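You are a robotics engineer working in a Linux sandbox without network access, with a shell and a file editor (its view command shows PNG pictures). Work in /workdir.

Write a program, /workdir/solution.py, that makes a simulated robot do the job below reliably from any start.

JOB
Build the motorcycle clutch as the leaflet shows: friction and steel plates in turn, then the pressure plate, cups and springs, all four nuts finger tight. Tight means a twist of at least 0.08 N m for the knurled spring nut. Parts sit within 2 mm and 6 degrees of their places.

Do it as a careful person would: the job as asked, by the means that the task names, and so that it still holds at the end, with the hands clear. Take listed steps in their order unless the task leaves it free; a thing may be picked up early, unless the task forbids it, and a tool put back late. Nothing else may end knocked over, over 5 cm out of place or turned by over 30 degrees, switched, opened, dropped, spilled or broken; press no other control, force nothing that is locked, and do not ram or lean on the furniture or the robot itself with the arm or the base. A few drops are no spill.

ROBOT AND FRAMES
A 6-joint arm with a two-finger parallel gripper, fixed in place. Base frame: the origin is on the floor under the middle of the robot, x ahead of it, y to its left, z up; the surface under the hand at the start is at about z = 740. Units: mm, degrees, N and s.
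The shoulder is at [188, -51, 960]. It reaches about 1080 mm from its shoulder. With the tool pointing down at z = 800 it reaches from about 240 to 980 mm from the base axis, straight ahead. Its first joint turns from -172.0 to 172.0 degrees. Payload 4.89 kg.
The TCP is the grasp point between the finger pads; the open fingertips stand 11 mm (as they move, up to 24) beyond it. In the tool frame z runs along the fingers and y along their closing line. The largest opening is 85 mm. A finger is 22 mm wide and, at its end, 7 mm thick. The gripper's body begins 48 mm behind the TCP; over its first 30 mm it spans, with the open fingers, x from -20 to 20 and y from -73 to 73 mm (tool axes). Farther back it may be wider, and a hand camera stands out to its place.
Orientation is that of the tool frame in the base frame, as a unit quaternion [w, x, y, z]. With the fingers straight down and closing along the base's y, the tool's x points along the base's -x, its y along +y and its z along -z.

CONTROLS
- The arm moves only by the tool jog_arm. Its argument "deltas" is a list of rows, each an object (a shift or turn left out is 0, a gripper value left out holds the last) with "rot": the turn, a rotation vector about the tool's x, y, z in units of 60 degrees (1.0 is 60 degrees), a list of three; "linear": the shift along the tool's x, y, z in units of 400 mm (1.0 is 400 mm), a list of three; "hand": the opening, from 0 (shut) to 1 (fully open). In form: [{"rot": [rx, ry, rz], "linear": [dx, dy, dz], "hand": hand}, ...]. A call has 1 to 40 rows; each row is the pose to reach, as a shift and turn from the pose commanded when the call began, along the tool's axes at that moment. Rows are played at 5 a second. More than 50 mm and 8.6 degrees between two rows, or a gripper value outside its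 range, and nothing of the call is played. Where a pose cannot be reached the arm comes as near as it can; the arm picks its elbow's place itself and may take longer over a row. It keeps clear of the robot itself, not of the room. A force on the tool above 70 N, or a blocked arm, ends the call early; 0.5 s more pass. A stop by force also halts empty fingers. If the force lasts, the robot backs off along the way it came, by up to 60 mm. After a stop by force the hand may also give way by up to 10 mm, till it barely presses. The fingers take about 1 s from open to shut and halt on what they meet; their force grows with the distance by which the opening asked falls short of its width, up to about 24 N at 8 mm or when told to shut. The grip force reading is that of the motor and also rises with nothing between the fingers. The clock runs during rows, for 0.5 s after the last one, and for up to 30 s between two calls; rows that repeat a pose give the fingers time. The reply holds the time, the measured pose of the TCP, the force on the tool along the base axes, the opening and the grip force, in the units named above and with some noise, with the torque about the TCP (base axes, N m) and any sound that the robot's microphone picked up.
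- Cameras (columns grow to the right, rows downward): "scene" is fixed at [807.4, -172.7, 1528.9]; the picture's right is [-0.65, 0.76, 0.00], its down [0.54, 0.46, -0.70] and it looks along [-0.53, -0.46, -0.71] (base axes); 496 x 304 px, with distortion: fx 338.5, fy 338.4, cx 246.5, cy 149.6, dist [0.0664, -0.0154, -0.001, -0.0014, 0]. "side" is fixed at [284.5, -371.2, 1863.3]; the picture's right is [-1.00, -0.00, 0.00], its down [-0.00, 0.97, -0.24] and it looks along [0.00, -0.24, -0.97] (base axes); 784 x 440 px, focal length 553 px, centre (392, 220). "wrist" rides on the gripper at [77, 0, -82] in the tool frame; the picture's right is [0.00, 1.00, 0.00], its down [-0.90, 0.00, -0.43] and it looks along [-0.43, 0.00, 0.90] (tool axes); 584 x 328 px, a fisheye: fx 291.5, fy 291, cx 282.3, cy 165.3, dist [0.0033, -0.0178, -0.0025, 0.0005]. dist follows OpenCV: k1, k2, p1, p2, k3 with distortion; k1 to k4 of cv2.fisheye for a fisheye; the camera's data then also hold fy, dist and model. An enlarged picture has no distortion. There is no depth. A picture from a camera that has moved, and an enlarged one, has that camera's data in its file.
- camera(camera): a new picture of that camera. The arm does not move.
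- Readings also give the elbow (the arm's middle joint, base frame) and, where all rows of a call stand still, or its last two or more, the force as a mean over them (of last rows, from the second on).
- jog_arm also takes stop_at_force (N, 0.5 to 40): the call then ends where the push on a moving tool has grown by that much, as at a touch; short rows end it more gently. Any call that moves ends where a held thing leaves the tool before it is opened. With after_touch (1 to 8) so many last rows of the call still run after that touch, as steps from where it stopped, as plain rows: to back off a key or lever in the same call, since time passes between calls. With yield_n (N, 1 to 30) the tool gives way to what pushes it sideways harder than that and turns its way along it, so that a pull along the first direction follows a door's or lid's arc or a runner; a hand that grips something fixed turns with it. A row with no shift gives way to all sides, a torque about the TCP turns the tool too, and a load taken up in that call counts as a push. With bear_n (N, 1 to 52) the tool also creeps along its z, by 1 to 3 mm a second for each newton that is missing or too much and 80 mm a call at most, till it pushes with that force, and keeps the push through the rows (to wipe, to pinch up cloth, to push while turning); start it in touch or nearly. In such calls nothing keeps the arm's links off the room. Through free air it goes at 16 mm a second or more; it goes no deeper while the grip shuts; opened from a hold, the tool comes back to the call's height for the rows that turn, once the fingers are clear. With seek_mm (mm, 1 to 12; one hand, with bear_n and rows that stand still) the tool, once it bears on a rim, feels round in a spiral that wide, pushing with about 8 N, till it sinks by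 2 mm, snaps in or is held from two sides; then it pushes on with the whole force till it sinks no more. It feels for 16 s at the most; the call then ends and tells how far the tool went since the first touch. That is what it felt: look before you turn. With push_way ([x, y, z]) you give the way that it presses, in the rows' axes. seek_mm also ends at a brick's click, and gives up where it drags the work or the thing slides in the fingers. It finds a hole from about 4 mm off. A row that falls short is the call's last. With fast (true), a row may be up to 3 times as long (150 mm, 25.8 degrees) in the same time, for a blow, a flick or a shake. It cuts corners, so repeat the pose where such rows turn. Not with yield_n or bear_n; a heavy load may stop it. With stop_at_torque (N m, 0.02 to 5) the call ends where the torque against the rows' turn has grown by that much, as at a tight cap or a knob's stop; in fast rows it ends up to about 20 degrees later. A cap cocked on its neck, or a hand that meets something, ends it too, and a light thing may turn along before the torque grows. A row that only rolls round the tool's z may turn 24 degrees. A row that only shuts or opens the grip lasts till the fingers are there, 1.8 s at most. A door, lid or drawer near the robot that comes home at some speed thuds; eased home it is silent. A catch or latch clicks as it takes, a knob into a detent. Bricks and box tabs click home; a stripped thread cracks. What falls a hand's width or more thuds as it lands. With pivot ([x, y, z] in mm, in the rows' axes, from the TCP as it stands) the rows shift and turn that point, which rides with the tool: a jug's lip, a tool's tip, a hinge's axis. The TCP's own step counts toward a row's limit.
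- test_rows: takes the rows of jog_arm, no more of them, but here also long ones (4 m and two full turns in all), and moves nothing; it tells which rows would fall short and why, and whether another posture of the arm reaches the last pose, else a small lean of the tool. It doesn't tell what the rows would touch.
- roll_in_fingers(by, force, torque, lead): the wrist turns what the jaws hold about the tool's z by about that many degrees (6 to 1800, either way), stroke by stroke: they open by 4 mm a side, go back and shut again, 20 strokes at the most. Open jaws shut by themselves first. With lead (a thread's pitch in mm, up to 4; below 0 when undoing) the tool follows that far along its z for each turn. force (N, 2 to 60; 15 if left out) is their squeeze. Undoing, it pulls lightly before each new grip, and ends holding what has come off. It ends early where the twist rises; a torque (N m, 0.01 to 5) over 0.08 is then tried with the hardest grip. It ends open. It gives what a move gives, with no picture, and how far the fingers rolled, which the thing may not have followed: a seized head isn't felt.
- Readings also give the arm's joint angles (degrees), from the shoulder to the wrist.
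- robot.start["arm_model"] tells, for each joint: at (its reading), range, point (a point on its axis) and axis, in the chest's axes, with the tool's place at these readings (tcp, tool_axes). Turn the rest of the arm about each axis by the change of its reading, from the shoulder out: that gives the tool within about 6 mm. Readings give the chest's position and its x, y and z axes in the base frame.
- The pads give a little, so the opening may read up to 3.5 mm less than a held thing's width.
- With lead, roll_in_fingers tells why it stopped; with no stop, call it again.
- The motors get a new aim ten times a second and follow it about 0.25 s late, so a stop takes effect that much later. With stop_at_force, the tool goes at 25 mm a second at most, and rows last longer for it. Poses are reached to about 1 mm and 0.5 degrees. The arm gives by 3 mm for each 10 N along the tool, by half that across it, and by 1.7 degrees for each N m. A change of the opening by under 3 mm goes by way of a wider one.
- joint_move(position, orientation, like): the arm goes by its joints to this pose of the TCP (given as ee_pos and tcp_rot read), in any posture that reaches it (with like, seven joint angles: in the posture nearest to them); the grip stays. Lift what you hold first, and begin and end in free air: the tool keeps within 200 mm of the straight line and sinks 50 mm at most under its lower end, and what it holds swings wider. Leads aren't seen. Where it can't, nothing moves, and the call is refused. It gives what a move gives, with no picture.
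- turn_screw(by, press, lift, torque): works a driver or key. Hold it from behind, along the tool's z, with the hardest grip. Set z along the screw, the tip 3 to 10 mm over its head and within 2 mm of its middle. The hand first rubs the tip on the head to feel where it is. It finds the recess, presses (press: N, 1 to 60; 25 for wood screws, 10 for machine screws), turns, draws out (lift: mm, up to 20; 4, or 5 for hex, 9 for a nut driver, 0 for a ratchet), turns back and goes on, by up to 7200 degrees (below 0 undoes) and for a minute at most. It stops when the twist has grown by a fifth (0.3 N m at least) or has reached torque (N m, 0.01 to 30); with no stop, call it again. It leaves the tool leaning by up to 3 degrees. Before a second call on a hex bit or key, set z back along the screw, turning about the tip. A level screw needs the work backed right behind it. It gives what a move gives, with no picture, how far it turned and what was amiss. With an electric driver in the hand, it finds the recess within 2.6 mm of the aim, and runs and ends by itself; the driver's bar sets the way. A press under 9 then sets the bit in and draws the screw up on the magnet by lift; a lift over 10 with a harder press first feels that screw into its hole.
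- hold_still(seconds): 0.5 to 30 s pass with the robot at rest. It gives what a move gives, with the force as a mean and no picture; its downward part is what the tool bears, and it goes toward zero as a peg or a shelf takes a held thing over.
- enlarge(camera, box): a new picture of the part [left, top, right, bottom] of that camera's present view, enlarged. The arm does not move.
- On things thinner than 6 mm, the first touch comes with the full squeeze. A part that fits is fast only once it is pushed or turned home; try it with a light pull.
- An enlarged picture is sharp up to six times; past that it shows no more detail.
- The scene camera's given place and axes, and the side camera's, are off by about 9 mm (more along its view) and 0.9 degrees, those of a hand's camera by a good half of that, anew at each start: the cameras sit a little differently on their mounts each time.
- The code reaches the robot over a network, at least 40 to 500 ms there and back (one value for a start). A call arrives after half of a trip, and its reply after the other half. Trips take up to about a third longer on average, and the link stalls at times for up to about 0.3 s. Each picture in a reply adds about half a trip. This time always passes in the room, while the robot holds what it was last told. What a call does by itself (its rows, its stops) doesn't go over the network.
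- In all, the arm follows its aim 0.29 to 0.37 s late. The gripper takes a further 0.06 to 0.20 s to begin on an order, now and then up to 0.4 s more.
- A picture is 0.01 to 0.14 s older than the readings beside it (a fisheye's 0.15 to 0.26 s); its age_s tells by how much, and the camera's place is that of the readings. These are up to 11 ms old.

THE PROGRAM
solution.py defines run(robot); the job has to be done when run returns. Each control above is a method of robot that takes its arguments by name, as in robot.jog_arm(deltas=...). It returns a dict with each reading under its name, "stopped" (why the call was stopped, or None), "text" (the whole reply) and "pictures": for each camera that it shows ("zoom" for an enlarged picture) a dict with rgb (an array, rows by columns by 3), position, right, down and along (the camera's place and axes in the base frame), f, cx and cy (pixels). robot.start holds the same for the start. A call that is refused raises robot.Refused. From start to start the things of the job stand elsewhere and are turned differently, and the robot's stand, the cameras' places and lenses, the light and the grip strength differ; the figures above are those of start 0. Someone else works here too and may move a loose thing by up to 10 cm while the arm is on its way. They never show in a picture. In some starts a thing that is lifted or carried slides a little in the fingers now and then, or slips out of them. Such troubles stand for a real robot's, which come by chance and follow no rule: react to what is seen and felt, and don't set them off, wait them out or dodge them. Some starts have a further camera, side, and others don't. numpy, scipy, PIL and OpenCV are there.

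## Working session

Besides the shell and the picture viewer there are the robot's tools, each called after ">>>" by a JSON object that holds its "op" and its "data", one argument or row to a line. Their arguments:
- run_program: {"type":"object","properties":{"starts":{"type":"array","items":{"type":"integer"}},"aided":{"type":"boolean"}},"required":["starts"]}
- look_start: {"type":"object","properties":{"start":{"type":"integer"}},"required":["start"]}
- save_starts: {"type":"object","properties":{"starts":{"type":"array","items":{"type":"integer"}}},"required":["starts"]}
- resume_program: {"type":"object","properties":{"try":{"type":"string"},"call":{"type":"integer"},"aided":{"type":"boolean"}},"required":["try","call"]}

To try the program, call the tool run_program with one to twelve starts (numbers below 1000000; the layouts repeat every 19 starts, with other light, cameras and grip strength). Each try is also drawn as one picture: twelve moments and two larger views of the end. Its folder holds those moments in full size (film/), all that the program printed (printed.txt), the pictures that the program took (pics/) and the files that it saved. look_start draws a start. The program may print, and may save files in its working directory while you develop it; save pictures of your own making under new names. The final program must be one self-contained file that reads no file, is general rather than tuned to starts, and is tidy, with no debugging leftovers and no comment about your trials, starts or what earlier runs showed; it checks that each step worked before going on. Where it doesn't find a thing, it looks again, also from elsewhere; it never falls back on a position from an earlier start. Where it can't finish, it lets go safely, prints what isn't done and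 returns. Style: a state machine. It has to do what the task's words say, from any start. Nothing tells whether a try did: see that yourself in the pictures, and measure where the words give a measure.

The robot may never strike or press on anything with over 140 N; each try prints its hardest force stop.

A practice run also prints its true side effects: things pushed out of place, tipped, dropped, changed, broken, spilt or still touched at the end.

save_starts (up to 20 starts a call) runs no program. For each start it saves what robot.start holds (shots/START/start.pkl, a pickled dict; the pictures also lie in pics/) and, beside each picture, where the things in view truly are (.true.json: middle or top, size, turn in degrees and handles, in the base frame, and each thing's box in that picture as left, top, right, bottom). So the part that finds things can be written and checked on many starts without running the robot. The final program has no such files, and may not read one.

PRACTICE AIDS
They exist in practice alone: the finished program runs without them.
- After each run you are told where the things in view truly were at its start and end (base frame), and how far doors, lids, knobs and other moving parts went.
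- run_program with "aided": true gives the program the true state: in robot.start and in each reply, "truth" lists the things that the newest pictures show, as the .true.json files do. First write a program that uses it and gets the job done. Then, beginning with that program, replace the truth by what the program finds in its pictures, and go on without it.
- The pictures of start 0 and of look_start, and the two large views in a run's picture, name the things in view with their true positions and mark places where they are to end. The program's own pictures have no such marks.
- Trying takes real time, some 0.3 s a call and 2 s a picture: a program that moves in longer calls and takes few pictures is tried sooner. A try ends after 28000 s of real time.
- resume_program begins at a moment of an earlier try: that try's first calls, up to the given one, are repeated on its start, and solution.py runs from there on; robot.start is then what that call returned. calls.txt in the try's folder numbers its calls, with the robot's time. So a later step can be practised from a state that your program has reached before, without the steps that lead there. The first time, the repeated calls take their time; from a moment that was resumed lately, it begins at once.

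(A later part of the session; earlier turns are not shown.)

>>> {"op": "run_program", "data": {
  "starts": [27,28],
  "aided": true
}}

```text
start 27: the program ran to its end; ended at 2630 s after 960 calls; force stops 0; side effects: none; picture: runs/024_start27/film.png
truly, at the start (base frame, mm): friction plate middle [495.0, -577.0, 755.0], turned -180.0 degrees; steel clutch plate middle [115.0, -577.0, 754.0], turned -177.0 degrees; friction plate middle [495.0, -747.0, 755.0], turned 176.0 degrees; steel clutch plate middle [115.0, -747.0, 754.0], turned 178.0 degrees; friction plate middle [687.0, -549.0, 753.0], turned -171.0 degrees; steel clutch plate middle [-55.0, -577.0, 754.0], turned -179.0 degrees; friction plate middle [665.0, -747.0, 755.0], turned 177.0 degrees; pressure plate middle [76.0, -655.0, 766.0], turned 146.0 degrees; spring cup middle [370.0, -649.0, 750.0], turned 149.0 degrees; clutch spring middle [215.0, -822.0, 755.0], turned 110.0 degrees; spring cup middle [293.0, -607.0, 750.0], turned -172.0 degrees; clutch spring middle [209.0, -517.0, 755.0], turned 106.0 degrees; spring cup middle [262.0, -840.0, 750.0], turned -100.0 degrees; clutch spring middle [480.0, -480.0, 755.0], turned -7.0 degrees; spring cup middle [226.0, -587.0, 750.0], turned 36.0 degrees; clutch spring middle [255.0, -652.0, 755.0], turned -5.0 degrees
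truly, at the end (base frame, mm): friction plate middle [305.0, -740.0, 780.0], turned -180.0 degrees; steel clutch plate middle [305.0, -740.0, 784.0], turned -179.0 degrees; friction plate middle [305.0, -740.0, 774.0], turned -180.0 degrees; steel clutch plate middle [305.0, -740.0, 777.0], turned 180.0 degrees; friction plate middle [305.0, -741.0, 793.0], turned 135.0 degrees; steel clutch plate middle [305.0, -740.0, 790.0], turned -180.0 degrees; friction plate middle [305.0, -740.0, 787.0], turned -180.0 degrees; pressure plate middle [305.0, -740.0, 806.0], turned -180.0 degrees; spring cup middle [327.0, -718.0, 791.0], turned 158.0 degrees; clutch spring middle [283.0, -762.0, 798.0], turned 122.0 degrees; spring cup middle [284.0, -718.0, 791.0], turned -157.0 degrees; clutch spring middle [327.0, -718.0, 798.0], turned 97.0 degrees; spring cup middle [283.0, -762.0, 791.0], turned -41.0 degrees; clutch spring middle [326.0, -761.0, 798.0], turned -82.0 degrees; spring cup middle [327.0, -762.0, 791.0], turned 35.0 degrees; clutch spring middle [284.0, -718.0, 798.0], turned -10.0 degrees
c432 DROP #11 cup at [ -0. -28.  86.]
c432 insert: slipped (forced)
c579 DROP #15 spring at [31.  0. 86.]
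c579 insert: slipped (forced)
c659 FLIP
c773 pick: the nut is not where it was
c834 DROP #18 nut at [-1. 28. 93.]
c834 insert: slipped (forced)
c842 plan: no grip fits the nut
c906 DROP #19 nut at [32. -2. 93.]
c906 insert: slipped (forced)
c914 plan: no grip fits the nut
c960 the clutch is built
c960 END t2629 seated 20 cpu 289 wall 1747

start 28: the program ran to its end; ended at 2697 s after 997 calls; force stops 0; side effects: none; picture: runs/024_start28/film.png
truly, at the start (base frame, mm): friction plate middle [545.0, -577.0, 755.0], turned -180.0 degrees; steel clutch plate middle [166.0, -578.0, 754.0], turned -178.0 degrees; friction plate middle [545.0, -747.0, 755.0], turned 176.0 degrees; steel clutch plate middle [165.0, -747.0, 754.0], turned 178.0 degrees; friction plate middle [732.0, -548.0, 753.0], turned -176.0 degrees; steel clutch plate middle [-5.0, -577.0, 754.0], turned -179.0 degrees; friction plate middle [715.0, -747.0, 755.0], turned 177.0 degrees; pressure plate middle [149.0, -599.0, 766.0], turned 96.0 degrees; spring cup middle [422.0, -628.0, 750.0], turned -175.0 degrees; clutch spring middle [281.0, -656.0, 755.0], turned -110.0 degrees; spring cup middle [351.0, -620.0, 750.0], turned -79.0 degrees; clutch spring middle [454.0, -864.0, 755.0], turned 124.0 degrees; spring cup middle [567.0, -478.0, 750.0], turned -73.0 degrees; clutch spring middle [65.0, -480.0, 755.0], turned -156.0 degrees; spring cup middle [383.0, -569.0, 750.0], turned -84.0 degrees; clutch spring middle [278.0, -616.0, 755.0], turned 21.0 degrees
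truly, at the end (base frame, mm): friction plate middle [355.0, -740.0, 780.0], turned 180.0 degrees; steel clutch plate middle [355.0, -740.0, 790.0], turned 180.0 degrees; friction plate middle [355.0, -739.0, 774.0], turned 180.0 degrees; steel clutch plate middle [355.0, -740.0, 777.0], turned 180.0 degrees; friction plate middle [355.0, -739.0, 793.0], turned 135.0 degrees; steel clutch plate middle [356.0, -740.0, 784.0], turned 180.0 degrees; friction plate middle [355.0, -740.0, 787.0], turned -180.0 degrees; pressure plate middle [355.0, -739.0, 806.0], turned -180.0 degrees; spring cup middle [334.0, -761.0, 791.0], turned 170.0 degrees; clutch spring middle [333.0, -717.0, 798.0], turned -100.0 degrees; spring cup middle [377.0, -717.0, 791.0], turned -94.0 degrees; clutch spring middle [377.0, -761.0, 798.0], turned 131.0 degrees; spring cup middle [378.0, -761.0, 791.0], turned -83.0 degrees; clutch spring middle [333.0, -760.0, 798.0], turned -115.0 degrees; spring cup middle [333.0, -717.0, 791.0], turned -44.0 degrees; clutch spring middle [377.0, -717.0, 798.0], turned 23.0 degrees
c436 DROP #11 cup at [ -0. -32.  86.]
c436 insert: slipped (forced)
c552 pick: the fingers hold 0.0 mm, not a spring
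c653 DROP #15 spring at [-2. 33. 86.]
c653 insert: slipped (forced)
c701 FLIP
c873 DROP #18 nut at [-1. 30. 93.]
c873 insert: slipped (forced)
c881 plan: no grip fits the nut
c938 DROP #19 nut at [-1. 31. 93.]
c938 insert: slipped (forced)
c947 plan: no grip fits the nut
c997 the clutch is built
c997 END t2696 seated 20 cpu 343 wall 1870
```

```bash
cd /workdir; ls; wc -l src/*.py; ls dev; ls runs | tail -20; cat dev/mk.sh; cat dev/rec.py
```

```text
dev
pics
runs
shots
solution.py
src
src_bak_0010
start0
v
   106 src/10_geometry.py
    88 src/20_robot_model.py
   293 src/30_vision.py
   127 src/40_basket.py
   225 src/50_parts.py
   232 src/55_finding.py
   171 src/60_bench.py
   137 src/62_fallen.py
   138 src/63_grips.py
   105 src/65_places.py
   182 src/70_arm.py
   517 src/80_job.py
  2321 total
base.py
e0.pkl
e1.py
e2.py
e3.py
e4.py
e5.py
ed.py
geo.py
inj1.py
inj2.py
inj3.py
inj4.py
k1.py
k2.py
kin.py
lib.py
m0.npy
m1.py
m2.py
m3.py
m4.py
mk.sh
mont.py
rec.py
sv.py
t1.py
t10.py
t11.py
t12.py
t13.py
t14.py
t15.py
t16.py
t17.py
t18.py
t19.py
t2.py
t20.py
t21.py
t22.py
t23.py
t24.py
t25.py
t26.py
t27.py
t28.py
t29.py
t3.py
t30.py
t31.py
t32.py
t33.py
t34.py
t35.py
t36.py
t37.py
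t38.py
t39.py
t4.py
t40.py
t5.py
t6.py
t7.py
t8.py
t9.py
018_start11
018_start12
018_start9
019_start0
019_start12
019_start14
019_start15
019_start17
019_start18
020_start20
020_start22
020_start23
020_start24
021_start1
021_start2
022_start15
022_start16
023_start16
024_start27
024_start28
#!/bin/bash
# usage: mk.sh ['extra python']
cd /workdir; cat src/[0-9]*.py dev/rec.py > solution.py; echo "$1" >> solution.py; python3 -c "import ast;ast.parse(open('solution.py').read())"


# ---- development recorder (not part of the final program)
import pickle as _pickle, time as _time, os as _os
_LOG = []; _TAG = ['']; _TRUTH = [None]; _CALLS = [0]; _JOB = [None]
def desc(f): return '(%.1f %.1f %.1f y%.1f t%.1f)' % (*f[:3, 3], yaw_of(f), tilt_of(f))
np.set_printoptions(precision=2, suppress=True, linewidth=220)
_picture = Arm.picture
def _rec_picture(self, point, radius):
    v = _picture(self, point, radius)
    p = dict(v.picture); p['rgb'] = cv2.imencode('.png', np.asarray(p['rgb']))[1]
    J = _JOB[0]
    with open('views.pkl', 'ab') as f:
        _pickle.dump(dict(picture=p, error=self.mount_error, tool=v.tool, opening=v.opening, point=np.array(point), radius=radius, tint=self.tint,
                          tag=_TAG[0], t=self.reply['time_s'], n=len(_LOG), truth=_TRUTH[0], state=_freeze(J)), f)
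    v.n = len(_LOG); _LOG.append(1)
    return v
Arm.picture = _rec_picture
def _fp(p): return None if p is None else dict({k: v for k, v in vars(p).items() if k not in ('kind', 'view', 'last_seen')}, kind=p.kind.name)
def _freeze(J):
    B = J.bench
    if B is None: return None
    plain = lambda o: {k: v for k, v in vars(o).items() if isinstance(v, (int, float, np.ndarray, type(None), np.floating, np.integer)) and k not in ('shell', 'corners')}
    return dict(bench=plain(B), loose=[_fp(p) for p in B.loose], seated=[_fp(p) for p in B.seated], rails=B.rails, vacated=B.vacated[:],
                job=plain(J), part=_fp(J.part), grip=None if J.grip is None else dict(vars(J.grip)))
def _tp(d):
    if d is None: return None
    K = {k.name: k for k in (FRICTION, STEEL, PRESSURE, CUP, SPRING, NUT)}
    p = Part(K[d['kind']], d['frame']); vars(p).update({k: v for k, v in d.items() if k != 'kind'}); return p
def _thaw(J, S):
    J.bench = Bench(S['bench']['frame']); vars(J.bench).update(S['bench'])
    J.bench.loose = [_tp(d) for d in S['loose']]; J.bench.seated = [_tp(d) for d in S['seated']]; J.bench.rails = S['rails']; J.bench.vacated = S['vacated']
    vars(J).update(S['job']); J.part = _tp(S['part']); J.surveyed = True
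    if J.part is not None: J.part = next((p for p in J.bench.loose if np.allclose(p.frame, J.part.frame)), J.part)
    if S['grip']: J.grip = Grip.__new__(Grip); vars(J.grip).update(S['grip'])
class _Cap(BaseException): pass
_CAP = 1300; _WALL = 6000; _T0 = _time.time()
class _Counted:
    def __init__(self, robot): self.robot = robot; self.start = robot.start; self.Refused = robot.Refused
    def __getattr__(self, name):
        f = getattr(self.robot, name)
        def call(**k):
            _CALLS[0] += 1
            if _CALLS[0] > _CAP or _time.time() - _T0 > _WALL: raise _Cap()
            r = f(**k)
            if r.get('truth') is not None: _TRUTH[0] = r['truth']
            with open('trace.txt', 'a') as t:
                t.write('%d %s %s %s\n' % (_CALLS[0], _TAG[0], name, ' '.join('%s=%s' % (q, r.get(q)) for q in ('time_s', 'ee_pos', 'contact_force', 'ft_torque', 'grip_width', 'stopped') if r.get(q) is not None)))
            return r
        return call
_fit = fit_pose
def fit_pose(views, model, start, sigma):
    f, a = _fit(views, model, start, sigma)
    import sys
    who = sys._getframe(1).f_code.co_name
    if who not in ('confirm', 'seen_in', 'calibrate'):
        print('    fit', who, 'v%s' % getattr(views[-1], 'n', '?'), 'd', f[:3, 3] - start[:3, 3], turn_vector(f[:3, :3] @ start[:3, :3].T).round(1), 'a%.2f' % a)
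    return f, a
def _wrap_state(name):
    f = getattr(Job, name)
    def state(self):
        _TAG[1:] = [_TAG[0]]; _TAG[0] = name; A = self.arm; B = self.bench
        with open('states.pkl', 'ab') as o:
            _pickle.dump(dict(call=_CALLS[0], name=name, S=_freeze(self), lens={k: (np.zeros(np.shape(v), np.uint8) if k == 'rgb' else v) for k, v in A.lens.items()} if name == 'find_basket' or not _os.path.exists('lens.ok') else None,
                              arm=dict(aim=A.aim, opening=A.opening, mounts=A.mounts, mount_error=A.mount_error, tint=A.tint)), o)
        open('lens.ok', 'w').close()
        info = ''
        if name == 'inspect': info = '#%d %s %s' % (len(B.seated), self.part.kind.name, desc(inverse(B.frame) @ self.part.frame))
        if name == 'examine': info = '%s %s' % (self.part.kind.name, apply(inverse(B.frame), self.part.middle).round())
        if name == 'set_aside': info = 'lean %.0f to %s' % (180 - tilt_of(self.release), desc(inverse(B.frame) @ self.place))
        if name == 'pick': info = 'lean %.0f sq %d open %.1f low %d' % (180 - tilt_of(self.part.frame @ self.grip.tool), self.grip.square, self.grip.opening, self.grip.low)
        if name == 'choose' and _TAG[1] == 'survey': info = ' '.join('%s%s' % (p.kind.name[:3], apply(inverse(B.frame), p.middle)[:2].round().astype(int).tolist()) for p in B.loose)
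        if name not in ('choose', 'plan') or info: print('[c%d t%.0f] %s %s' % (_CALLS[0], A.reply['time_s'], name, info))
        if _STOP and _STOP(self, name): return None
        return f(self)
    state.__name__ = name
    setattr(Job, name, state)
_STOP = None; _RESUME = None
for _n in [n for n in vars(Job) if n in ('find_basket calibrate survey search choose inspect examine plan pick carry set_aside insert tighten check recover retreat review give_up rub_home grip_nut_again turn_over drag').split()]: _wrap_state(_n)
def run(robot):
    robot = _Counted(robot)
    if _RESUME:
        folder, call, first = _RESUME
        with open('/workdir/runs/%s/states.pkl' % folder, 'rb') as o:
            all_ = []
            while True:
                try: all_.append(_pickle.load(o))
                except EOFError: break
        d = [d for d in all_ if d['call'] == call and (first is None or d['name'] == first)][0]
        robot.start = dict(robot.start, pictures={'wrist': all_[0]['lens']})
        J = Job(robot); _thaw(J, d['S']); vars(J.arm).update(d['arm']); _CALLS[0] = call
        J.find_basket = getattr(J, d['name'])
    else:
        J = Job(robot)
    _JOB[0] = J
    try: J.run()
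    except _Cap: print('CAPPED')
    print('END t%.0f seated %d cpu %.0f wall %.0f' % (J.arm.reply['time_s'], len(J.bench.seated) if J.bench else -1, _time.process_time(), _time.time() - _T0))

_SUMMARY = []
_print = print
_log = open('log.txt', 'w')
def print(*a):
    t = ' '.join(str(x) for x in a)
    _log.write(t + '\n'); _log.flush()
    if t[:1] not in '[ {': _print('c%d' % _CALLS[0], t[:150])
```

```bash
cd /workdir; cat src/80_job.py
```

```text
# ---------------------------------------------------------------- the job

LOOKS = np.array([tool_down(yaw, lean) @ turn([roll, 0, 0]) for yaw in range(0, 360, 20)
                  for lean in (-10, 2, 14, 26, 38) for roll in (-30, -15, 0, 15, 30)])
CALIBRATION_LOOKS = (  # the tool's yaw, lean and roll; the basket's distance and its angles off the camera's axis
    (0, 10, 0, 260, 11, 24), (0, 10, 0, 260, 11, -24), (-30, -22, 0, 230, 11, 0), (-80, 5, 15, 250, 11, 0),
    (-90, 0, 0, 190, 0, 18), (-90, 0, 0, 190, 0, -18), (0, 0, 0, 190, 0, -18), (0, 0, 0, 190, 0, 18),
    (0, 25, -22, 230, 11, 0), (40, 10, 22, 230, 11, 0), (90, 0, 0, 190, 0, 18), (90, 0, 0, 190, 0, -18))
SURVEY_SPOTS = ((0, -30), (300, -40), (320, 170), (0, 190), (-300, 170), (-300, -40))
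SEARCH_SPOTS = ((0, 0), (0, 120), (0, -115), (110, 0), (-110, 0), (0, 250), (200, 260), (-200, 260), (200, -120), (-200, -120),
                (400, 260), (-400, 260), (420, -110), (-420, -110), (200, 80), (-200, 80), (420, 80), (-420, 80))
TIGHT, NUT_PITCH, NUT_PROBE, RUB_RADIUS = 0.15, 1.0, 4.5, 54.0
MOST_SETBACKS, MOST_FIXES = 14, 4


class Job:
    """The state machine: each state does one thing and returns the next state."""

    def __init__(self, robot):
        self.robot, self.arm = robot, Arm(robot)
        self.bench = self.part = self.grip = self.held = self.place = self.release = self.dropped = self.lead = None
        self.setbacks = self.searches = self.fixes = self.count_before_drop = 0
        self.tight, self.surveyed, self.strays = False, False, []

    def run(self):
        state = self.find_basket
        while state:
            try:
                state = state()
            except (Trouble, ValueError, cv2.error) as trouble:
                print(f'{state.__name__}: {trouble}')
                self.setbacks += 1
                state = None if state == self.retreat else self.retreat if state == self.give_up else self.recover
        undone = STEPS[len(self.bench.seated) if self.bench else 0:]
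        print('not done: ' + ', '.join(kind.name for kind in undone) if undone else 'the clutch is built')

    # ---- moving and looking

    def load(self):
        return () if self.held is None else apply(self.held, self.part.kind.shell[::7])

    def holding(self):
        return self.held is not None and self.arm.width > self.grip.width - (5 if self.grip.square else 9)

    def play(self, frames, opening=None):
        if not self.arm.play(frames, opening):
            raise Trouble(self.arm.reply['stopped'] or 'a pose is out of reach')
        if self.held is not None and not self.holding():
            raise Trouble(f'the {self.part.kind.name} slipped out')

    def go(self, goal, opening=None):
        """Travels to the goal, high enough to pass over everything."""
        arm, bench, load = self.arm, self.bench, self.load()
        start, end = bench.raised(arm.aim, load), bench.raised(goal, load)
        route = plan_route(start, end, lambda frames: bench.room(frames, load))
        if route is None:
            raise Trouble('no route')
        if start[2, 3] > arm.aim[2, 3] + 1:
            self.play(straight(arm.aim, start, 20))
        if end[2, 3] > goal[2, 3] + 1:
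            route += straight(end, goal, 20)
        self.play(route + [goal] * 2, opening)

    def look_from(self, frames, costs, point, radius):
        """A view of the point from the cheapest of these tool poses that is within reach."""
        costs = costs + travel_cost(arm_coordinates(frames), arm_coordinates(self.arm.aim))
        costs[(reach_margin(frames) < 3) | (self.bench.room(frames) < 0)] = np.inf
        if not np.isfinite(costs.min()):
            return None
        self.go(frames[np.argmin(costs)], MAX_OPENING)
        return self.arm.picture(point, radius)

    def look(self, point, distance, radius=np.inf, attempt=0, facing=None, slant=0.3):
        """A view of the point from about straight above; later attempts look from other sides."""
        arm = self.arm
        eyes = (arm.viewpoints(point, distance, LOOKS) @ arm.mount)[:, :3, 3]
        wanted = UP + (slant * heading(137.0 * attempt) if attempt else 0)
        cosine = (eyes - point) @ wanted / distance / np.linalg.norm(wanted)
        costs = np.degrees(np.arccos(np.clip(cosine, -1, 1))) ** 2
        if 75 < span(point, self.bench.at(0, 0)) < 130:
            around_it = point + ring_points(8, 8, 0, 8)
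            costs += [2000 * self.bench.hides(eye, around_it) for eye in eyes]
        costs /= 8 if attempt else 40
        if facing is not None:
            costs += abs(wrap(np.degrees(np.arctan2(-LOOKS[:, 1, 0], -LOOKS[:, 0, 0])) - facing)) / 3
        for farther in (1.0, 1.2, 1.5):
            view = self.look_from(arm.viewpoints(point, distance * farther, LOOKS), costs, point, radius)
            if view is not None:
                return view
        raise Trouble('no place to look from')

    def take_in(self, view, point, reach):
        """Notes the loose parts that the view shows within reach of the point."""
        bench = self.bench
        spot = np.array([point[0], point[1], bench.z])
        found = [part for part in find_small(view, spot, reach, bench.open_at) if bench.untried(part.middle)]
        for part in found:
            part.doubtful = self.surveyed
        found += find_plates(view, spot, reach, bench.open_at)
        found += [confirm(view, part.kind, part.frame, part.kind.sigma) for part in bench.loose
                  if not isinstance(part.kind, Round) and span(part.middle, spot) < reach
                  and (tilt_of(part.frame) > 5 or part.middle[2] > bench.z + 30)]
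        bench.note(view, distinct(found), spot, reach - 10)

    def seek_fallen(self, view, spot, reach, kind):
        """Notes where the view may show a part of that kind in any other stance, or on the clutch."""
        bench = self.bench
        if isinstance(kind, Round):
            self.strays = find_strays(view, bench, kind, spot, reach)[:4]
            if kind is STEPS[len(bench.seated)] and span(spot, bench.at(0, 0)) < 60:
                studs = [np.r_[seat[:2, 3], bench.z + STUD_Z] for seat in seats_for(bench, kind)]
                self.strays += sorted(studs, key=lambda stud: span(stud, spot))
            print('   strays', [apply(inverse(bench.frame), p).round() for p in self.strays])
            return
        found = [part for part in find_fallen_plates(view, spot, reach, bench.off_seat, kind) if bench.has_room_for(part)]
        print('   fallen', [(desc(inverse(bench.frame) @ part.frame), round(part.score, 2)) for part in found[:4]])
        for part in found[:1]:
            part.doubtful = True
            bench.loose.append(part)

    # ---- states

    def find_basket(self):
        arm = self.arm
        scene = View(self.robot.camera(camera='scene')['pictures']['scene'])
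        for _, guess in spot_basket(scene, SHOULDER, 1100, 5.0)[:3]:
            self.bench = Bench(guess)
            view = self.look(guess[:3, 3] + 40 * UP, 360, attempt=self.setbacks,
                             facing=bearing(guess[:3, 3]) - 15)
            basket = locate_basket(view, guess)
            if basket is not None:
                self.bench.place_basket(basket)
                return self.calibrate
        self.bench = None
        raise Trouble('the basket is not in sight')

    def calibrate(self):
        """Views the basket from many sides, to learn its pose and how the hand camera sits on its mount."""
        arm, bench = self.arm, self.bench
        basket, views, fits, misfit = bench.frame, [], [], np.inf
        for yaw, lean, roll, distance, above, aside in CALIBRATION_LOOKS:
            middle, scales = apply(basket, 45 * UP), list(itertools.product((1, 0.7), (1, 0.6, 0.2)))
            rotations = [tool_down(bearing(middle) - 15 + yaw * a, lean * b) @ turn([roll * b, 0, 0]) for a, b in scales]
            view = self.look_from(arm.viewpoints(middle, distance, rotations, above, aside),
                                  np.array([50 * (1 - a) + 75 * (1 - b) for a, b in scales]), middle, 90)
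            if view is not None:
                fit, agreement = fit_pose([view], BASKET, basket, [5, 5, 6, 0.8, 0.8, 1.5])
                if agreement > 0.6:
                    views.append(view)
                    fits.append(fit)
                    arm.mount_error, basket, misfit = solve_mount(views, fits, BASKET)
        if len(views) < 8 or misfit > 0.7:
            self.bench, arm.mount_error = None, np.eye(4)
            raise Trouble('the views of the basket disagree')
        print('   calibrated', len(views), misfit, desc(basket))
        arm.tint = tint_of(views, fits)
        bench.place_basket(basket)
        return self.survey

    def survey(self):
        bench = self.bench
        views = [self.look(bench.at(x, y), 400, facing=yaw_of(bench.frame) - 90) for x, y in SURVEY_SPOTS]
        bench.leaflet, bench.leaflet_half = find_leaflet(views, bench.frame) or (bench.leaflet, bench.leaflet_half)
        bench.rails = find_rails(views, bench.frame)
        for view, (x, y) in zip(views, SURVEY_SPOTS):
            self.take_in(view, bench.at(x, y), 240)
        self.surveyed = True
        return self.choose

    def search(self):
        """Looks for a missing part: where it was last, in the clutch, then all over the bench."""
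        bench, kind = self.bench, self.missing()
        lead = next((part.middle for part in reversed(bench.gone) if part.kind is kind), None)
        spots = [bench.at(x, y) for x, y in SEARCH_SPOTS]
        if lead is not None:
            spots = [np.r_[lead[:2], bench.z]] + sorted(spots, key=lambda spot: span(spot, lead))
        if not np.array_equal(lead, self.lead):
            self.lead, self.searches, self.strays = lead, 0, []
        self.strays = [place for place in self.strays if bench.untried(place)]
        if self.strays:
            self.part = Part(kind, upright_at(kind, self.strays.pop(0)))
            return self.examine
        attempt, index = divmod(self.searches, len(spots))
        if index == 0:
            bench.barren = []
        if attempt > 1:
            print(f'a {kind.name} is nowhere to be found')
            return self.retreat
        self.searches += 1
        view = self.look(spots[index] + 20 * UP, 260, attempt=attempt)
        if kind is STEPS[len(bench.seated)] and span(spots[index], bench.at(0, 0)) < 90:
            for seat in seats_for(bench, kind):
                frame = self.seen_in(view, kind, seat)
                if frame is not None and kind is not NUT:
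                    self.note_seated(Part(kind, frame))
        self.take_in(view, spots[index], 150)
        if self.missing() is kind:
            self.seek_fallen(view, spots[index], 150, kind)
        return self.choose

    def missing(self):
        """The kind of part that has to be found before the work can go on."""
        bench = self.bench
        known = [part.kind for part in bench.loose + bench.seated]
        if self.dropped and known.count(self.dropped) < self.count_before_drop:
            return self.dropped
        kind = STEPS[len(bench.seated)]
        return None if any(part.kind is kind for part in bench.loose) else kind

    def choose(self):
        """Picks the part for the next step, or one that is in its way."""
        bench = self.bench
        if len(bench.seated) == len(STEPS) or self.setbacks > MOST_SETBACKS:
            return self.retreat
        if self.missing():
            return self.search
        options = ([part for part in bench.loose if span(part.middle, bench.at(0, 0)) < WALL_OUT + part.kind.radius
                    and part.middle[2] > bench.z + GEAR_Z]
                   or [part for part in bench.loose if part.kind is STEPS[len(bench.seated)]])
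        self.part = min(options, key=lambda part: span(part.middle, bench.at(0, 60))
                        + 150 * (part.failures + len(bench.covering(part)) - 4 * part.doubtful))
        for _ in range(3):
            self.part = next(iter(bench.covering(self.part)), self.part)
        return self.inspect

    def inspect(self):
        """Looks closely at the part and its neighbours."""
        bench, part = self.bench, self.part
        view = self.look(part.middle, 230, attempt=part.failures)
        self.take_in(view, part.middle, 130)
        if part in bench.loose and isinstance(part.kind, Round) and (part.failures or part.last_seen is not view):
            return self.examine
        if part in bench.loose and part.last_seen is not view:
            bench.forget(part)
            self.setbacks += 1
        if part not in bench.loose or bench.covering(part):
            return self.choose
        if part.kind is PRESSURE:
            part.frame = best_turn(view, KNOB, part.frame, (0, 90))
        return self.plan

    def examine(self):
        """Makes out from three sides whether a cup, spring or nut is there, and how it lies."""
        bench, part, point = self.bench, self.part, self.part.middle
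        views = [self.look(point, 195, 55, 3 * part.failures + side, slant=0.55) for side in (1, 2, 3)]
        filled, outlined = find_stance(views, bench, part)
        print('   examined %.2f %.2f' % (filled, outlined))
        if filled < 0.25 or outlined < (0.0 if part.kind is SPRING else 0.4):
            bench.barren.append(point)
            if part in bench.loose:
                bench.forget(part)
                self.setbacks += 1
            return self.choose
        bench.loose = [other for other in bench.loose if not same_place(other, part)] + [part]
        part.view, self.strays = views[-1], []
        return self.plan

    def plan(self):
        part = self.part
        part.failures, part.doubtful = part.failures + 1, False
        self.grip = plan_grip(self.bench, part, self.arm.aim, lambda grip: next(self.plans(inverse(grip.tool), grip), None))
        if self.grip is None and part.failures < 2:
            raise Trouble(f'no grip fits the {part.kind.name}')
        return self.pick if self.grip else self.drag

    def drag(self):
        """Draws a part that no grip fits a little way into the open."""
        part = self.part
        start, way = plan_drag(self.bench, part)
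        self.go(shifted(start, 16 * UP), 0)
        self.arm.settle(shifted(start, 16 * UP), 0.7)
        self.arm.move(shifted(self.arm.aim, -14 * UP), row_mm=2, stop_at_force=5)
        self.arm.rub(np.outer(np.linspace(0, 1, 20), way))
        part.frame, part.view, part.doubtful = shifted(part.frame, 0.7 * way), None, True
        self.setbacks += 1
        return self.choose

    def goes_in(self, grip):
        return grip.square and self.part.kind is STEPS[len(self.bench.seated)]

    def plans(self, held, grip, place=None):
        """Where the part can go with this grip, each place with the tool's pose for letting go there."""
        bench, kind = self.bench, self.part.kind
        ledge = LEDGE_Z[kind] if self.goes_in(grip) else 0 if isinstance(kind, Round) else MAT_Z
        if place is not None or self.goes_in(grip):
            options = turns_of(kind, seats_for(bench, kind) if place is None else [place])
        else:
            options = resting_options(bench, self.part, held, grip.width)
        tool = self.part.frame @ grip.tool if self.held is None else self.arm.aim
        return plan_release(bench, options, held, grip.width, tool, bench.z + ledge)

    def aim(self, place=None):
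        plans = self.plans(self.held, self.grip, place)
        settled = place is not None or self.goes_in(self.grip)
        plan = next(plans, None) if settled else first_that_leads_on(self.bench, self.part.kind, plans)
        if plan is None:
            raise Trouble('no room to let go')
        self.place, self.release = plan

    def pick(self):
        arm, bench, part, grip = self.arm, self.bench, self.part, self.grip
        kind = part.kind
        self.go(shifted(part.frame @ grip.tool, 36 * UP), grip.opening)
        rough = isinstance(kind, Round) and not grip.square
        if not (rough and bench.is_fallen(part)):
            view = arm.picture(part.middle, kind.radius + 14)
            frame, agreement = fit_pose([part.view or view, view], kind, part.frame, kind.sigma)
            if agreement > 0.45 and span(frame[:3, 3], part.frame[:3, 3]) < 3.5:
                part.frame = frame
            elif bench.hides(view.origin, part.shell[::9]) < 0.3 or not isinstance(kind, Round):
                raise Trouble(f'the {kind.name} is not where it was')
        near = shifted(part.frame @ grip.tool, 14 * UP)
        self.play(straight(arm.aim, near, 12) + [near])
        arm.settle(near, 1.0, 0 if grip.opening > grip.width + 10 else 3)
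        extra = 3.0 if grip.low else 0.0
        if not arm.sink(arm.tool[2, 3] - near[2, 3] + 14 + extra, 2.0 + extra + rough, 2.0):
            raise Trouble(f'the fingers met something on the way to the {kind.name}')
        arm.ease()
        arm.set_fingers(0)
        if abs(arm.width + 1.25 - grip.width) > (6.5 if rough else 2.75):
            raise Trouble(f'the fingers hold {arm.width} mm, not a {kind.name}')
        if rough:
            grip.width = max(grip.width, arm.width + 1.25)
        self.held = inverse(arm.tool) @ part.frame
        self.held[1, 3] = inverse(grip.tool)[1, 3]
        bench.loose.remove(part)
        on_rails = tilt_of(part.frame) < 2.5 and abs(part.frame[2, 3] - bench.z - RAIL_Z) < 2
        if grip.square and isinstance(kind, Plate) and on_rails:
            bench.vacated.append(part.frame)
        part.failures = 0
        return self.carry

    def see_held(self):
        """Measures how the part sits in the fingers; returns how far it has moved in them."""
        arm, kind, before = self.arm, self.part.kind, self.held
        view = arm.picture(apply(arm.tool @ before, [0, 0, kind.height / 2]), kind.radius + 14).from_tool()
        fits = [fit_pose([view], kind, before, np.multiply([0.7, 0.5, 0.7, 1, 1.5, 1], 1))]
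        if fits[0][1] < 0.8:
            fits += [fit_pose([view], kind, before, np.multiply([1.5, 1, 1.5, 3, 4, 2], scale)) for scale in (1, 2.5)]
        self.held, agreement = max(fits, key=lambda fit: fit[1] + 0.1 * (fit is fits[0]))
        if agreement < 0.45:
            self.held = before
            raise Trouble(f'the {kind.name} does not show in the fingers')
        return np.abs(apply(self.held, kind.shell) - apply(before, kind.shell)).max()

    def carry(self):
        self.play(straight(self.arm.aim, shifted(self.arm.aim, 15 * UP), 5))
        self.aim()
        self.go(self.bench.raised(self.release, self.load()))
        return self.insert if self.goes_in(self.grip) else self.set_aside

    def over_place(self, height):
        """The tool's pose that has the part over its place, its underside at least so high above the bench."""
        return shifted(self.release, max(0.0, self.bench.z + height - (self.release @ self.held)[2, 3]) * UP)

    def line_up(self, height, tolerance, least=0):
        """Brings the part over its place, and sees that it has not slid in the fingers meanwhile."""
        for _ in range(4):
            self.aim(self.place)
            above = self.over_place(height)
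            self.play(straight(self.arm.aim, above, 10) + [above])
            self.arm.settle(above, tolerance, least, self.held[:3, 3], 0.6 if isinstance(self.part.kind, Round) else 0.3)
            if self.see_held() < 0.6:
                return

    def lower(self, height, beyond, slack):
        """Takes the part down to that height, or by `beyond` more."""
        down = self.arm.sink(self.arm.tool[2, 3] - self.over_place(height)[2, 3] + beyond, slack + beyond)
        print('   lowered', down, self.arm.tool[:3, 3] - self.over_place(height)[:3, 3], self.arm.force)
        if not self.holding():
            raise Trouble(f'the {self.part.kind.name} slipped out')
        return down

    def let_go(self):
        self.arm.ease()
        self.arm.set_fingers(self.grip.width + 2 * RELEASE_SLACK)
        self.held = None

    def set_aside(self):
        """Puts the part down where it is out of the way and can be taken with a better grip."""
        part, small = self.part, isinstance(self.part.kind, Round)
        if small:
            self.play(straight(self.arm.aim, shifted(self.release, 7 * UP), 10) + [shifted(self.release, 7 * UP)])
        else:
            self.see_held()
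            self.line_up(self.place[2, 3] - self.bench.z + 7, 1.5)
        self.lower(0.0, 0.8, 5.0)
        self.let_go()
        part.frame, part.view, part.failures, part.doubtful = self.place, None, 0, small
        self.bench.loose.append(part)
        self.setbacks += 1
        return self.choose

    def insert(self):
        kind = self.part.kind
        self.fixes, hover = 0, HOVER_Z.get(kind, 0.0)
        self.see_held()
        if kind in ENTRY_Z:
            self.line_up(ENTRY_Z[kind], 1.0, 3)
            if not self.lower(hover, NUT_PROBE * (kind is NUT), 2.5):
                raise Trouble(f'the {kind.name} does not go down to its place')
        if kind is NUT:
            return self.tighten if self.arm.tool[2, 3] > self.release[2, 3] - NUT_PROBE / 2 else self.turn_over
        self.line_up(hover, 0.3 if isinstance(kind, Round) else 0.2)
        print('   release', step_between(self.release @ self.held, self.arm.tool @ self.held))
        self.let_go()
        return self.check

    def turn_over(self):
        """A nut that slides down its stud is upside down. It is put aside, and turned by one grip after another."""
        self.held = self.held @ pose(NUT.height * UP, turn([180, 0, 0]))
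        self.grip.square = False
        return self.carry

    def tighten(self):
        """Runs the nut down till the twist rises."""
        self.held = None
        for _ in range(5):
            self.arm.roll(1800, 15, TIGHT, NUT_PITCH)
            print({k: v for k, v in self.arm.reply.items() if k not in ('text', 'pictures', 'truth') and k[:5] not in 'joint chest elbow tcp_r'})
            if self.arm.reply['stopped']:
                break
        self.tight = 'torque asked for' in (self.arm.reply['stopped'] or '')
        return self.check

    def seen_in(self, view, kind, seat):
        """The pose of such a part if the view shows it well down in that seat, else None."""
        model = SPRING_TOP if kind is SPRING else kind
        seat = shifted(seat, -NUT_TRAVEL * (kind is NUT) * UP)
        frame, agreement = fit_pose([view], model, seat, kind.seat_sigma)
        offset = inverse(seat) @ frame
        print('   sits', kind.name, desc(offset), 'a%.2f c%.2f' % (agreement, model.colour(view, frame)))
        coloured = model.colour(view, frame) > 0.3 or kind is NUT and agreement > 0.7
        if (agreement > 0.45 and coloured and np.hypot(*offset[:2, 3]) < 2
                and abs(offset[2, 3]) < kind.seat_slack and tilt_of(offset) < 2.5):
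            return pose([*frame[:2, 3], seat[2, 3]], rot_z(yaw_of(frame)))

    def check(self):
        """Looks whether the part sits in its place, or is caught above it."""
        bench, part, kind = self.bench, self.part, self.part.kind
        for attempt in range(2 * self.fixes, 2 * self.fixes + 2):
            view = self.look(bench.at(0, 0, WALL_Z), 170, 80 if kind.radius > 20 else 55, attempt)
            frame = self.seen_in(view, kind, self.place)
            if frame is not None and (kind is not NUT or self.tight):
                self.note_seated(Part(kind, frame))
                return self.choose
        self.fixes += 1
        caught = find_caught(view, kind, self.place, bench.z + WALL_Z) if self.fixes <= MOST_FIXES else None
        if caught is not None:
            print('   caught', desc(inverse(bench.frame) @ caught.frame), caught.score)
            part.frame = caught.frame
            return self.grip_nut_again if kind is NUT else self.rub_home
        self.note_drop(self.place)
        raise Trouble(f'the {kind.name} does not sit in its place')

    def rub_home(self):
        """Rubs a plate that is caught on the hub or the wall, at its high side, so that it drops."""
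        frame, kind = self.part.frame, self.part.kind
        high = bearing(-frame[:3, 2]) + (0, 25, -25)[self.fixes % 3]
        spot = self.bench.at(0, 0) + RUB_RADIUS * heading(high)
        spot[2] = max(self.part.shell[:, 2].max(), self.bench.z + HUB_Z) + tip_length(0) + 3
        tools = np.array([pose(spot, tool_down(high + side)) for side in (90, -90)])
        self.go(tools[np.argmax(reach_margin(tools))], 0)
        self.arm.settle(tools[np.argmax(reach_margin(tools))], 0.6)
        self.arm.rub([min(2.0, k / 6) * heading(45 * k) for k in range(30)])
        return self.check

    def grip_nut_again(self):
        """Takes hold of a nut that stands on its stud and is not yet tight."""
        tool = shifted(self.release, (self.part.frame[2, 3] - self.place[2, 3]) * UP)
        self.go(shifted(tool, 14 * UP), self.grip.width + 2 * RELEASE_SLACK)
        self.arm.settle(shifted(tool, 14 * UP), 1.0, 3)
        return self.tighten if self.arm.sink(14, 2.0) else self.check

    def note_seated(self, part):
        self.bench.seated.append(part)
        self.setbacks = self.searches = 0

    def note_drop(self, frame):
        bench, part = self.bench, self.part
        part.frame, self.held, self.dropped = frame, None, part.kind
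        known = 1 + sum(other.kind is part.kind for other in bench.loose + bench.seated)
        self.count_before_drop = min(known, STEPS.count(part.kind))
        bench.gone.append(part)

    def recover(self):
        arm = self.arm
        if self.bench is None:
            return self.find_basket if self.setbacks <= MOST_SETBACKS else None
        if self.holding():
            if self.setbacks > MOST_SETBACKS:
                return self.give_up
            self.part.failures += 1
            self.grip.square = self.grip.square and self.part.failures < 3
            return self.carry
        if self.held is not None:
            self.note_drop(arm.tool @ self.held)
        elif arm.opening < 1 and self.grip:
            arm.set_fingers(self.grip.opening)
        return self.choose

    def give_up(self):
        """Lowers the part till it rests on something, and lets go."""
        underside = apply(self.arm.tool @ self.held, self.part.kind.shell)[:, 2].min()
        self.arm.move(shifted(self.arm.aim, (self.bench.z - underside) * UP), row_mm=4, stop_at_force=4)
        self.let_go()
        return self.retreat

    def retreat(self):
        self.look(self.bench.at(0, 0, 60), 330)
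        return None


def run(robot):
    Job(robot).run()
```

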